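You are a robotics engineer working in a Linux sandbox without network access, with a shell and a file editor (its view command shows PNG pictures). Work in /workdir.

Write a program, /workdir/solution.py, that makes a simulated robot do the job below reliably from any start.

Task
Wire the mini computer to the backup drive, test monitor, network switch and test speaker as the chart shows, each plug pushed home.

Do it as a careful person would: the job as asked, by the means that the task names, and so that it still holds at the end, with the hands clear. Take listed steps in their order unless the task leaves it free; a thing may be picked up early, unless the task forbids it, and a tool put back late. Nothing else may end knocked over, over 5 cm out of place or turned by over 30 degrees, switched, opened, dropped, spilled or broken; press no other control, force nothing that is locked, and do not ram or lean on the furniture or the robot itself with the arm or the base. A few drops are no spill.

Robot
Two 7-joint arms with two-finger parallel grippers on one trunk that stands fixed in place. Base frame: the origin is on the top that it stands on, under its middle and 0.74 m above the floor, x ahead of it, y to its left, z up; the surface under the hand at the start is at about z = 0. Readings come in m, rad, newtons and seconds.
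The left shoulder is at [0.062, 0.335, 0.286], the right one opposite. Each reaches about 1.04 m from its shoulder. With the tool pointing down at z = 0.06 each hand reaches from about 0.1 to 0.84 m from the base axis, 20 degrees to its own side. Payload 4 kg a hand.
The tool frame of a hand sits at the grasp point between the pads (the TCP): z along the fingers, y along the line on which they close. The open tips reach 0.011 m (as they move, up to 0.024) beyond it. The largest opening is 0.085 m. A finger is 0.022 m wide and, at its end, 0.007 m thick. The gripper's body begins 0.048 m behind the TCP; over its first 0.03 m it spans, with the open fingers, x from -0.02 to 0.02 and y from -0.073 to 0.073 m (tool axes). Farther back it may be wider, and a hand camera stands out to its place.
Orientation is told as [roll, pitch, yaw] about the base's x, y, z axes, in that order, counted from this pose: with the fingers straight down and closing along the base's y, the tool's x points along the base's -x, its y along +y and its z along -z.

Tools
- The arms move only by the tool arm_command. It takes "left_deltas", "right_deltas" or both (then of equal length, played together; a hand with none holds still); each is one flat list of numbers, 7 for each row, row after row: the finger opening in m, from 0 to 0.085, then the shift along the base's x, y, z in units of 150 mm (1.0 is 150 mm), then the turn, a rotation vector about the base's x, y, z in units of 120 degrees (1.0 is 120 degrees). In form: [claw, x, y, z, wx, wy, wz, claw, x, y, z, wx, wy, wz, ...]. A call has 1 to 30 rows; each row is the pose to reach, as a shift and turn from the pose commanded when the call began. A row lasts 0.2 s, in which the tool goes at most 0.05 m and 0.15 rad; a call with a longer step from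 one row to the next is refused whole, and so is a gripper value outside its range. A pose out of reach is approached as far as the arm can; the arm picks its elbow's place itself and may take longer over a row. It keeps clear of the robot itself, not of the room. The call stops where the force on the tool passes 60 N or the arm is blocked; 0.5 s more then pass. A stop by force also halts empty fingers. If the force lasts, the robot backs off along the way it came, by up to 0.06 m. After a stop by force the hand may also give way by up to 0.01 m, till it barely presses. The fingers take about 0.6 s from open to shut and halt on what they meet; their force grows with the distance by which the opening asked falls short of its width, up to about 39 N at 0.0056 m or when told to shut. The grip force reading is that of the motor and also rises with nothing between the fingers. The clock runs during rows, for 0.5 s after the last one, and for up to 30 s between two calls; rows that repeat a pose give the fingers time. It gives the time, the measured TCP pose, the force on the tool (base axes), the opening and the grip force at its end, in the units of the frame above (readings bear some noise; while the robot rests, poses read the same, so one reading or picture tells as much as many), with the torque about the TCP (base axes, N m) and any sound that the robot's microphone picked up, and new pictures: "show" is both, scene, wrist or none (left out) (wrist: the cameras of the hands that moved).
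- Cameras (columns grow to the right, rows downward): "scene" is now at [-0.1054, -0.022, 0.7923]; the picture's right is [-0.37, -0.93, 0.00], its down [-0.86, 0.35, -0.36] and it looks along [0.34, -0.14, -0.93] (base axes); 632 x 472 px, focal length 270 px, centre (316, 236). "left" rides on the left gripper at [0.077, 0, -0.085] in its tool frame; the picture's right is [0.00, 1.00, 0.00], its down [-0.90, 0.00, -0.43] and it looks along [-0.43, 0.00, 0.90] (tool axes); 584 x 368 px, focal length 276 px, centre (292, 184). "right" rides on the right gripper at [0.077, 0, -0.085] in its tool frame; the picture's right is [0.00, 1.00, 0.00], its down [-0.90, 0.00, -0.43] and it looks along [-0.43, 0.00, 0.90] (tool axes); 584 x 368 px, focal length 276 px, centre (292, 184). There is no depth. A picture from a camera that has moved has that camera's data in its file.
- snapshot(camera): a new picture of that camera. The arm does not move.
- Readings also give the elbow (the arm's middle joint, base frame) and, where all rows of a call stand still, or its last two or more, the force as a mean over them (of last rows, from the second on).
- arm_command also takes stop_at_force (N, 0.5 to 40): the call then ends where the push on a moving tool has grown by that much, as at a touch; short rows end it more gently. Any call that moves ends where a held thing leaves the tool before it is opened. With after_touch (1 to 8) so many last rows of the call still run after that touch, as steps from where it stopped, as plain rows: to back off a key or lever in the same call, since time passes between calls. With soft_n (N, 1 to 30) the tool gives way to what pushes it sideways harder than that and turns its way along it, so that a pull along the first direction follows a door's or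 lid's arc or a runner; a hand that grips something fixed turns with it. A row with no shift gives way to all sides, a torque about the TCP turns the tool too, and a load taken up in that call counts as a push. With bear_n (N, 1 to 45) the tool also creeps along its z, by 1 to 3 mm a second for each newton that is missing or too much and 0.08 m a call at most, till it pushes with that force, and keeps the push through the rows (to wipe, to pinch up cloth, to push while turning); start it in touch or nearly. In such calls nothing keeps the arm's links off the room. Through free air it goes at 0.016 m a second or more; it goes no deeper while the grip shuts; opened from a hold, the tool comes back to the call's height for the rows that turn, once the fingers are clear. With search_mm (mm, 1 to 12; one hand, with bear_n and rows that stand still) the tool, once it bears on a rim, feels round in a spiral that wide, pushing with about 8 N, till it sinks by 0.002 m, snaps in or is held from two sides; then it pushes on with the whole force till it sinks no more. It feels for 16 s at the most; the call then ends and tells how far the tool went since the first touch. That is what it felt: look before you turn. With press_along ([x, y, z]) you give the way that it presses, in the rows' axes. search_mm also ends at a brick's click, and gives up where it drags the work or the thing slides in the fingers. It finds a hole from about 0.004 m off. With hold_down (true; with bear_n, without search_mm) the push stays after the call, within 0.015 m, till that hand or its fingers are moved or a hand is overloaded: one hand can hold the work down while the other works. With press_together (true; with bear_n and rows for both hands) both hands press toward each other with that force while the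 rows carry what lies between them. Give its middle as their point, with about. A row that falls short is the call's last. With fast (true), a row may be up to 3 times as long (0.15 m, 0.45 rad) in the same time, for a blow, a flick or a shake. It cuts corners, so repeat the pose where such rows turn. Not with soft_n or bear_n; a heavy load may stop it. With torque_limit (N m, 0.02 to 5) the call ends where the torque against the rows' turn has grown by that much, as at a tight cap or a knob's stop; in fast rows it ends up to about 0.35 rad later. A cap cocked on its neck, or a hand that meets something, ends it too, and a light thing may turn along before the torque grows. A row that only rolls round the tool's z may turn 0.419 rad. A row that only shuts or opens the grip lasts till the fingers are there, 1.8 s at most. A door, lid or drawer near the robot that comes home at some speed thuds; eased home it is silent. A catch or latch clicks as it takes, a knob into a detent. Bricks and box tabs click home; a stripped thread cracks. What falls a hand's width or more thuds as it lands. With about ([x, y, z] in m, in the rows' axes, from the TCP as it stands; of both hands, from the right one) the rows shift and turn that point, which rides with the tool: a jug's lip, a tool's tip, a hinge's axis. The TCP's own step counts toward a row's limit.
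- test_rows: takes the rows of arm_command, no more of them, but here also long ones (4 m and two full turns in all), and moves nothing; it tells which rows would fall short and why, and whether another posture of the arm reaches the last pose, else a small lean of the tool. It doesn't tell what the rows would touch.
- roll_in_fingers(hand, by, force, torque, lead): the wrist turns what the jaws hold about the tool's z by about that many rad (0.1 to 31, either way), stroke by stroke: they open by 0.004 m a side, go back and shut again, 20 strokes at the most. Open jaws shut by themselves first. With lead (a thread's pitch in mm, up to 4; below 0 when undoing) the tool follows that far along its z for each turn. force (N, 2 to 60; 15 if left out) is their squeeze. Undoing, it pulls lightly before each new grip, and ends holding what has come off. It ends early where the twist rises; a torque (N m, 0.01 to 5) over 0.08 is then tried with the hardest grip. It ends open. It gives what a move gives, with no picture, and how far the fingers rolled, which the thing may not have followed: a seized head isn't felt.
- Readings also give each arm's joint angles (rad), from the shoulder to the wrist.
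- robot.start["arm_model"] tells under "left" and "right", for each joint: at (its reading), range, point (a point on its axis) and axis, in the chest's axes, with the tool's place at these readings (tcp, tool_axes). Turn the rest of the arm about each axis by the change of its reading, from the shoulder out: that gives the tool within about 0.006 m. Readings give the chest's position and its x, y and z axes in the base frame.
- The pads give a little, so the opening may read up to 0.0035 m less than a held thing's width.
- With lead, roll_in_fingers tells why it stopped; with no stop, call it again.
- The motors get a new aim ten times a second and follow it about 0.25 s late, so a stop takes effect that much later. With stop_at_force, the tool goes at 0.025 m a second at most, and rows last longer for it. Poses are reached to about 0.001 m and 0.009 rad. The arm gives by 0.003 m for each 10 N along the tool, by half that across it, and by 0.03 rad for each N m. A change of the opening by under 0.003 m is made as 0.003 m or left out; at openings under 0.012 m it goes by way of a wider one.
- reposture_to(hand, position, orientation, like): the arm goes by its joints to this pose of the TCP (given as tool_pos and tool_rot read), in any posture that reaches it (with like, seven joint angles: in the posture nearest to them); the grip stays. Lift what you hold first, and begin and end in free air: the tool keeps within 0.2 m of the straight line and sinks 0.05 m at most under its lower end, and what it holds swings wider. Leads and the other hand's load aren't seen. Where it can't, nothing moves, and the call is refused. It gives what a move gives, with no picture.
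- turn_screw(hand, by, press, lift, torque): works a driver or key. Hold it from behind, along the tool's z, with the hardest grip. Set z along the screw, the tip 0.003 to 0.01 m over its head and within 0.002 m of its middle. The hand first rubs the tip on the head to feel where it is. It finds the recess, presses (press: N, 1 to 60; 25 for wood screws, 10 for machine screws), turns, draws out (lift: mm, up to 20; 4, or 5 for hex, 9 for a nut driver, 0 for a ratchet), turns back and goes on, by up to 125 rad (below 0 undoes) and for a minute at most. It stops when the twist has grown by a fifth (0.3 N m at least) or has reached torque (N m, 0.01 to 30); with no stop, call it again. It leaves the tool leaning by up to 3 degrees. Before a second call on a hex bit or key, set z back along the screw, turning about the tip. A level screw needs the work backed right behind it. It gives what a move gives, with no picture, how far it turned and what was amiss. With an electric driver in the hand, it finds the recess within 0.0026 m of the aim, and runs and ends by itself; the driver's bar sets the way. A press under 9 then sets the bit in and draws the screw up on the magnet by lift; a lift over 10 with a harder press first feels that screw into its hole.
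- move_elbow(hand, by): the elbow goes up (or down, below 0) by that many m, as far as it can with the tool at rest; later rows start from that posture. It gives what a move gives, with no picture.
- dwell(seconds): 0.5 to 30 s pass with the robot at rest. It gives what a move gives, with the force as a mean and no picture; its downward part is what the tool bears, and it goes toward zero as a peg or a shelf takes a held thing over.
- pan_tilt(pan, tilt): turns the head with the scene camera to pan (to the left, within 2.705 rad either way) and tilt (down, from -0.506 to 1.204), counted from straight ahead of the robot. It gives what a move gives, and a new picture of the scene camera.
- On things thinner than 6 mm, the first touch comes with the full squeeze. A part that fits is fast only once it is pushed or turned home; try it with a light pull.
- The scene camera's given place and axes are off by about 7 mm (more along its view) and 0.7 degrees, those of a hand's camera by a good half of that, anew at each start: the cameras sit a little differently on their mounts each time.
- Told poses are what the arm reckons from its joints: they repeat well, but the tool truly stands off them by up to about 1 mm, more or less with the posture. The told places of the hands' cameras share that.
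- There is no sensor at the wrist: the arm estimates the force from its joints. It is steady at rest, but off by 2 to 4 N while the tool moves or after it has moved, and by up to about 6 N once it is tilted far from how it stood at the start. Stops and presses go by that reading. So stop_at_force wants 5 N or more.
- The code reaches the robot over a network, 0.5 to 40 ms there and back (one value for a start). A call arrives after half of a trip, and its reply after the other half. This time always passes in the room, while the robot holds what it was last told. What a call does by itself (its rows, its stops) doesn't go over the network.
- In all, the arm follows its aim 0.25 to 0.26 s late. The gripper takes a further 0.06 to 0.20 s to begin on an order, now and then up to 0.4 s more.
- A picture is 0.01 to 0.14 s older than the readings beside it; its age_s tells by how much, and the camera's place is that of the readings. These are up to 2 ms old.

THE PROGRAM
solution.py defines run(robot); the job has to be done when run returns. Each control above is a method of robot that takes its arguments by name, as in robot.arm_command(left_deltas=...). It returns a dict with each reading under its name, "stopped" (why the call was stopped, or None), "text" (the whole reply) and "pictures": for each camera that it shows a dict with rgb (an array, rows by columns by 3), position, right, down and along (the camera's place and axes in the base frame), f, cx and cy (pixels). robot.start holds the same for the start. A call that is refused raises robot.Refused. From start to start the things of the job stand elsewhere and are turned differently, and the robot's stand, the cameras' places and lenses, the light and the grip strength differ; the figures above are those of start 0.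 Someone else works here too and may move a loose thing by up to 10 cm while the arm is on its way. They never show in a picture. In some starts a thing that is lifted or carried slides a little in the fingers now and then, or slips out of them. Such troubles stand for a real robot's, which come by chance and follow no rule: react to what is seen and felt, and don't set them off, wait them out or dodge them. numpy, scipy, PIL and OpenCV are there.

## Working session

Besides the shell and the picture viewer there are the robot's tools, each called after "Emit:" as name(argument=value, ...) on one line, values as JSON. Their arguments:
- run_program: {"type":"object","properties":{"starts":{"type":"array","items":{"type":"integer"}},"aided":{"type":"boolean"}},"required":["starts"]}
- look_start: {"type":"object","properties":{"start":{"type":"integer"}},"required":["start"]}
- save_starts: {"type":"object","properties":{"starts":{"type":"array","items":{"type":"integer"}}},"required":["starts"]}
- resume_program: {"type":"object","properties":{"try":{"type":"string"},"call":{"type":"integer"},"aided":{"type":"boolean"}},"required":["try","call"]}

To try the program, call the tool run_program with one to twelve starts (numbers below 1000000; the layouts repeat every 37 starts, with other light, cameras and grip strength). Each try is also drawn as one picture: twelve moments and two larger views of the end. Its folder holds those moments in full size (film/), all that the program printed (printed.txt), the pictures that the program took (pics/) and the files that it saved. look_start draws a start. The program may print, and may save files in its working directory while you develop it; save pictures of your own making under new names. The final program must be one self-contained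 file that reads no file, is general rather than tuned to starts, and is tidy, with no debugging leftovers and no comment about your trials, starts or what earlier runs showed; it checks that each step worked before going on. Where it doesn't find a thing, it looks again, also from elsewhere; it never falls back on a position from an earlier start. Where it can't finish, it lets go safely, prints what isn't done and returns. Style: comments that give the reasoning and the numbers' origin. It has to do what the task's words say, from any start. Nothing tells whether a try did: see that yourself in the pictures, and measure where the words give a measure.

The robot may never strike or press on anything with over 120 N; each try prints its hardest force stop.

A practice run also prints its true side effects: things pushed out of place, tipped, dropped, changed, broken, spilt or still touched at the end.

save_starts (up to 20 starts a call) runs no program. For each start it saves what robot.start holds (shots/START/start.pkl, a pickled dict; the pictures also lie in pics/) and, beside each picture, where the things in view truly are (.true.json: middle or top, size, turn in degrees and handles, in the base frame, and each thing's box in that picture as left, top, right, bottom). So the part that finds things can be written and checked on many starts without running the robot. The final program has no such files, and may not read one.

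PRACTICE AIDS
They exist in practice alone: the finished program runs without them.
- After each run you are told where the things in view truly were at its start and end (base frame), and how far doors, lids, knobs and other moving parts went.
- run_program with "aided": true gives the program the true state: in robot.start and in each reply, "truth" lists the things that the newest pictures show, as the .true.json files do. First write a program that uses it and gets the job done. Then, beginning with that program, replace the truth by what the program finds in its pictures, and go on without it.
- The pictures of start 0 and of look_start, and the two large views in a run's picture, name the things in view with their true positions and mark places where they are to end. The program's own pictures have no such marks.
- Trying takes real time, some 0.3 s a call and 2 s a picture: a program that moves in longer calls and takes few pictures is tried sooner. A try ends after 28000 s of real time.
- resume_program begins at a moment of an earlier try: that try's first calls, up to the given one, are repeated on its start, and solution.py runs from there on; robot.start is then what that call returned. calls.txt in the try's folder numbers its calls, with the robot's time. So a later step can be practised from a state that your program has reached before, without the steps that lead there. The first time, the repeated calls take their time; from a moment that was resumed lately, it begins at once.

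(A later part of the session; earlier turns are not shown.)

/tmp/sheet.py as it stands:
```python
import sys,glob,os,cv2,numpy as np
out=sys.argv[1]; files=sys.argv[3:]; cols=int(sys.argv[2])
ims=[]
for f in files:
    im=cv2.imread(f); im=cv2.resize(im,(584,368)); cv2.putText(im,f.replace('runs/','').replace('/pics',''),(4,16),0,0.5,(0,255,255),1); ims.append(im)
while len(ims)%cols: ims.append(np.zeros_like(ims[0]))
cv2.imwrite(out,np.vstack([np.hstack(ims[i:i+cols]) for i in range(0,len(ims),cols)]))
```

View /tmp/final0.png

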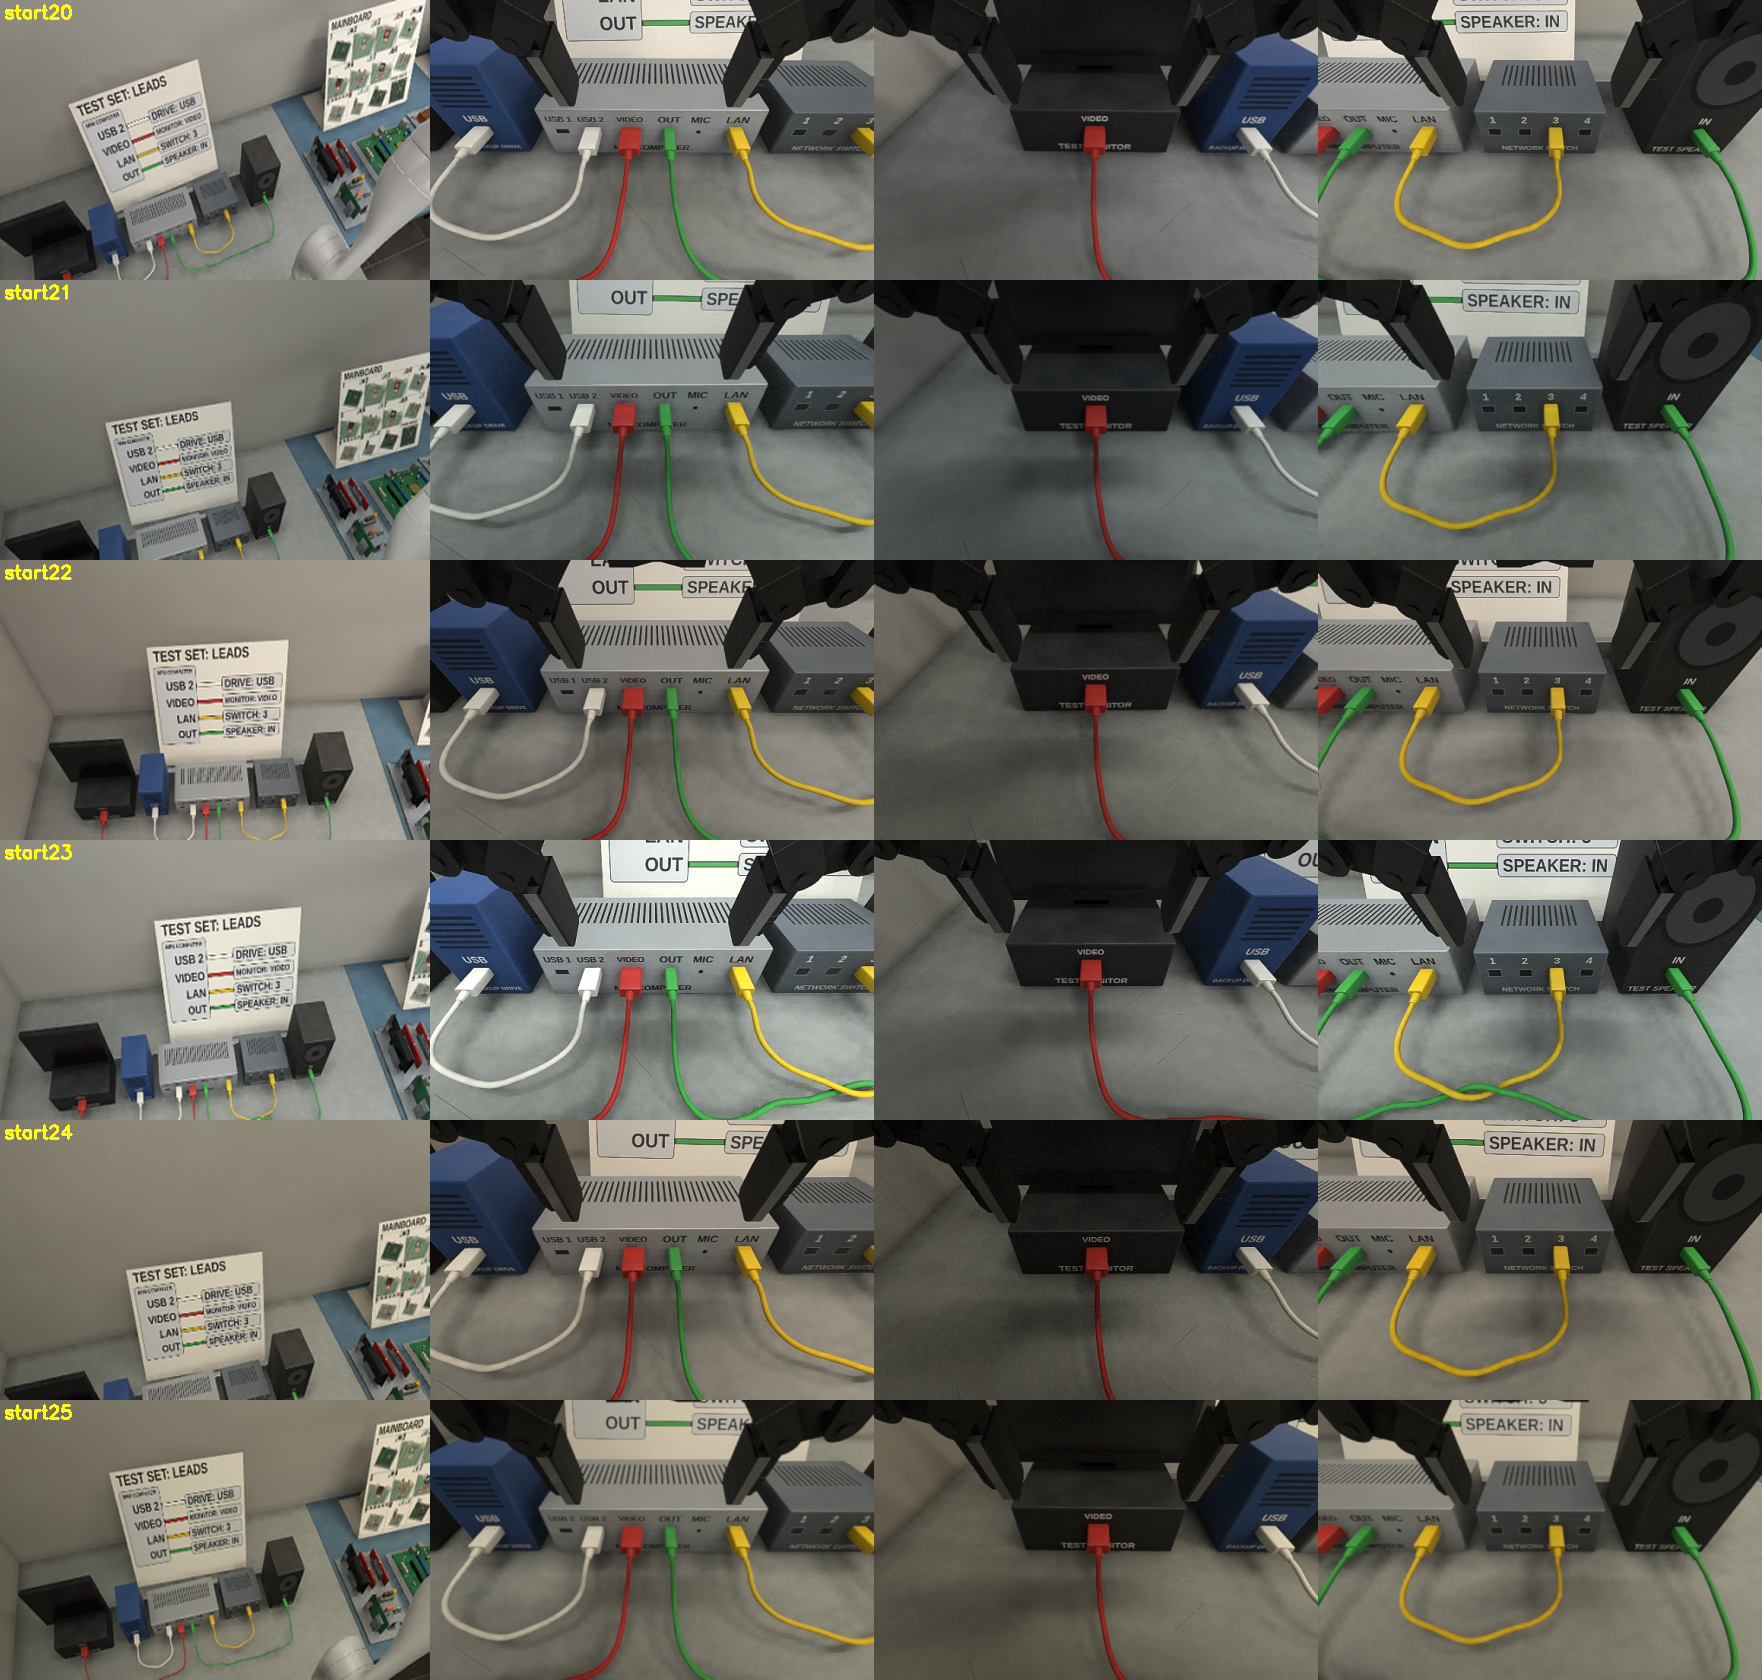

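View /tmp/final1.png

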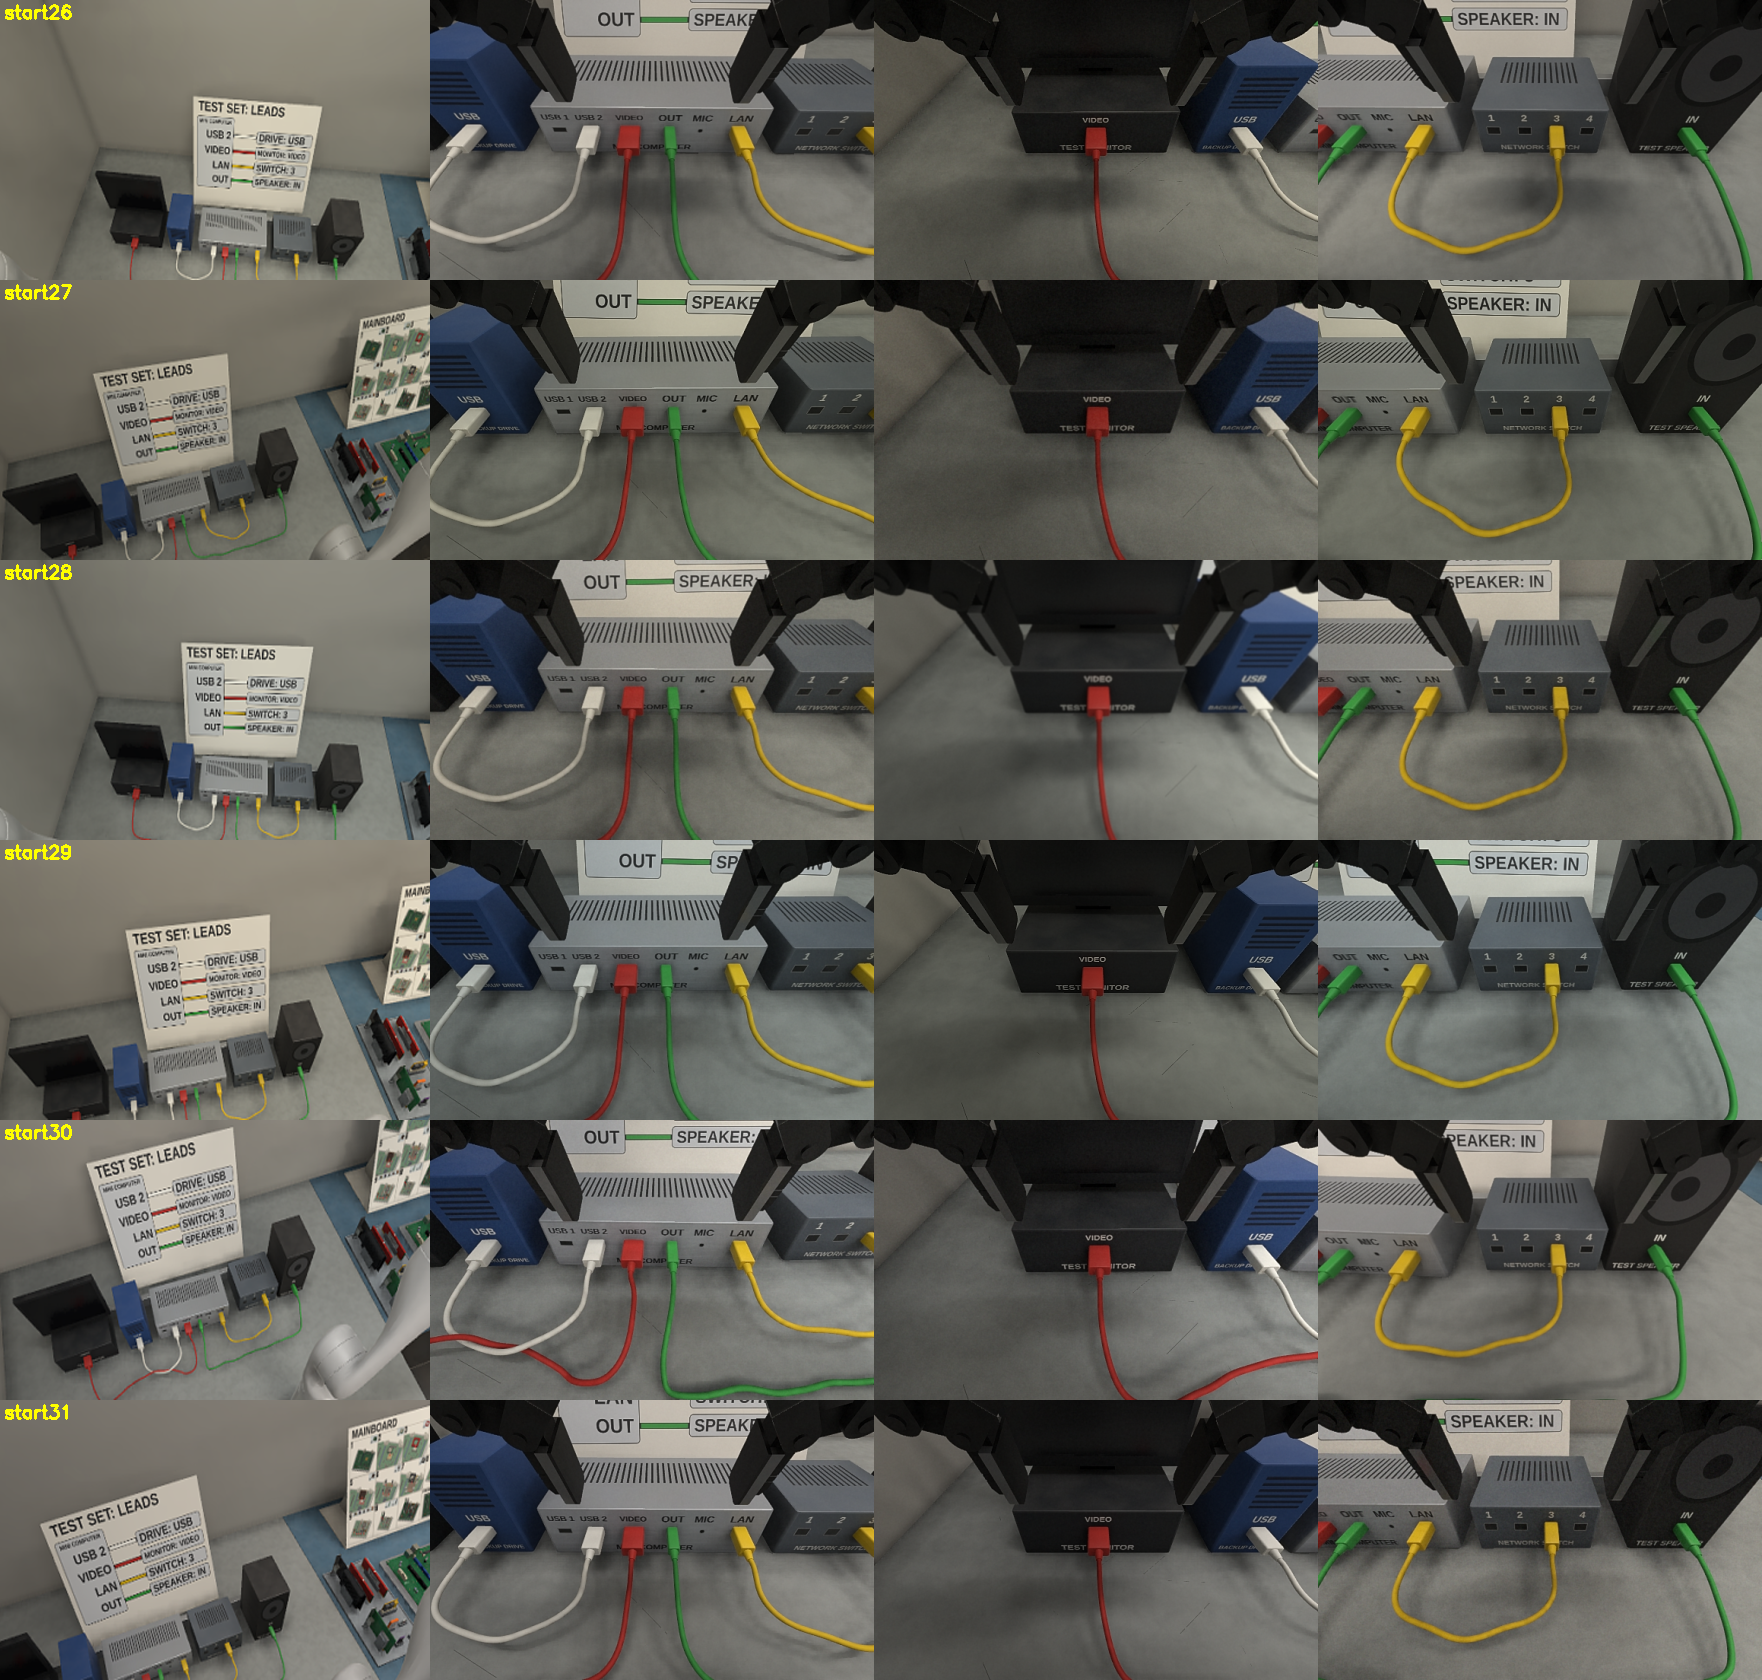

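View /tmp/final2.png

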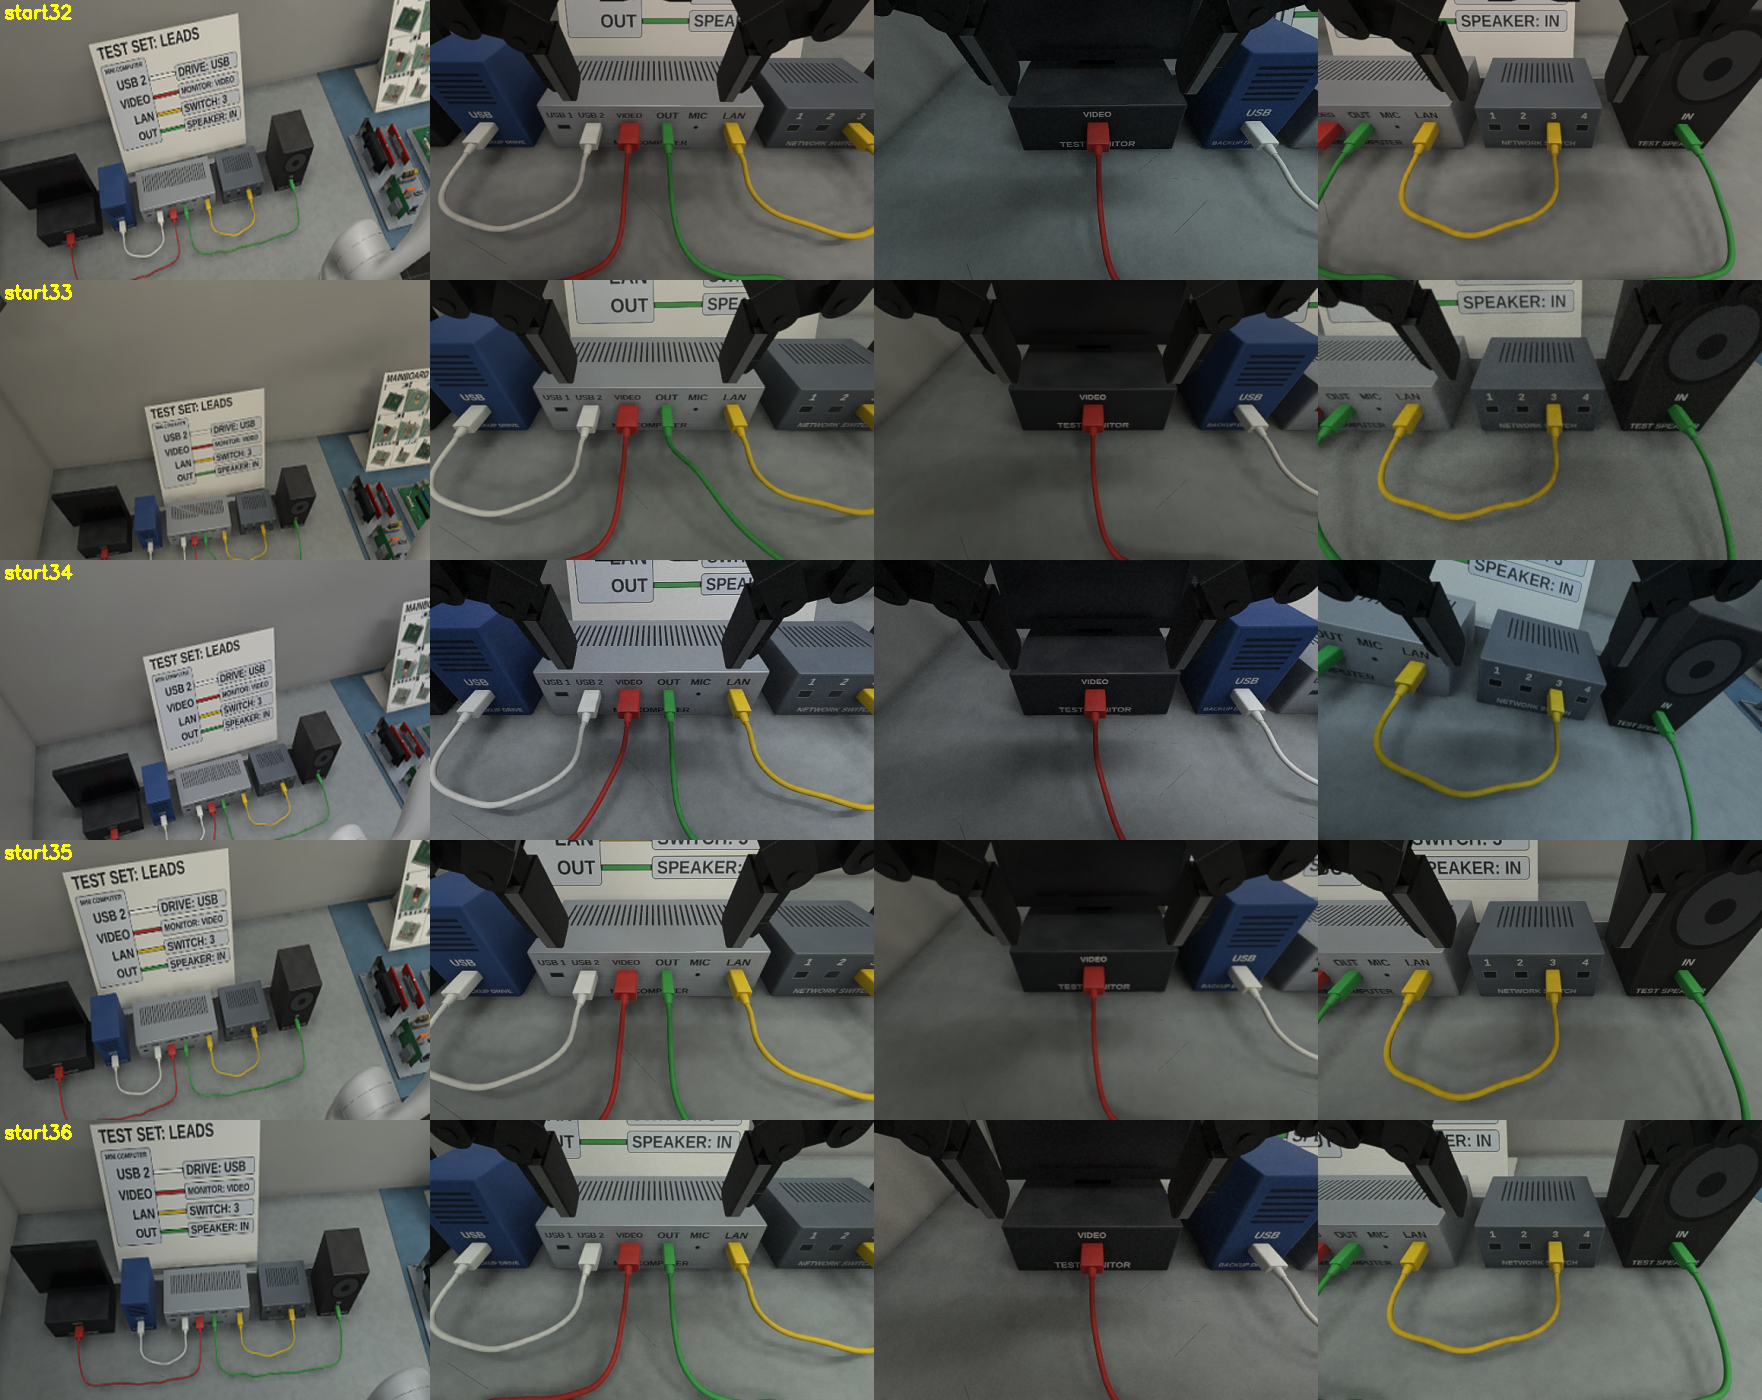

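```bash
cd /workdir; P=runs/025_start23/pics; python3 /tmp/sheet.py /tmp/s23.png 3 $P/{427_left,443_left,449_right,466_left,471_right,488_left,494_right,510_right,514_right,532_left,537_right,554_left,559_right,576_left,581_right}.png; python3 /tmp/sheet.py /tmp/s23b.png 3 $P/{597_right,601_right,611_left,619_left,624_right,637_left,641_left,645_left,649_left}.png; cmp solution.py runs/026_start36/solution.py && cmp solution.py runs/025_start20/solution.py && echo "solution.py is the tried one"
```

```text
solution.py is the tried one
```

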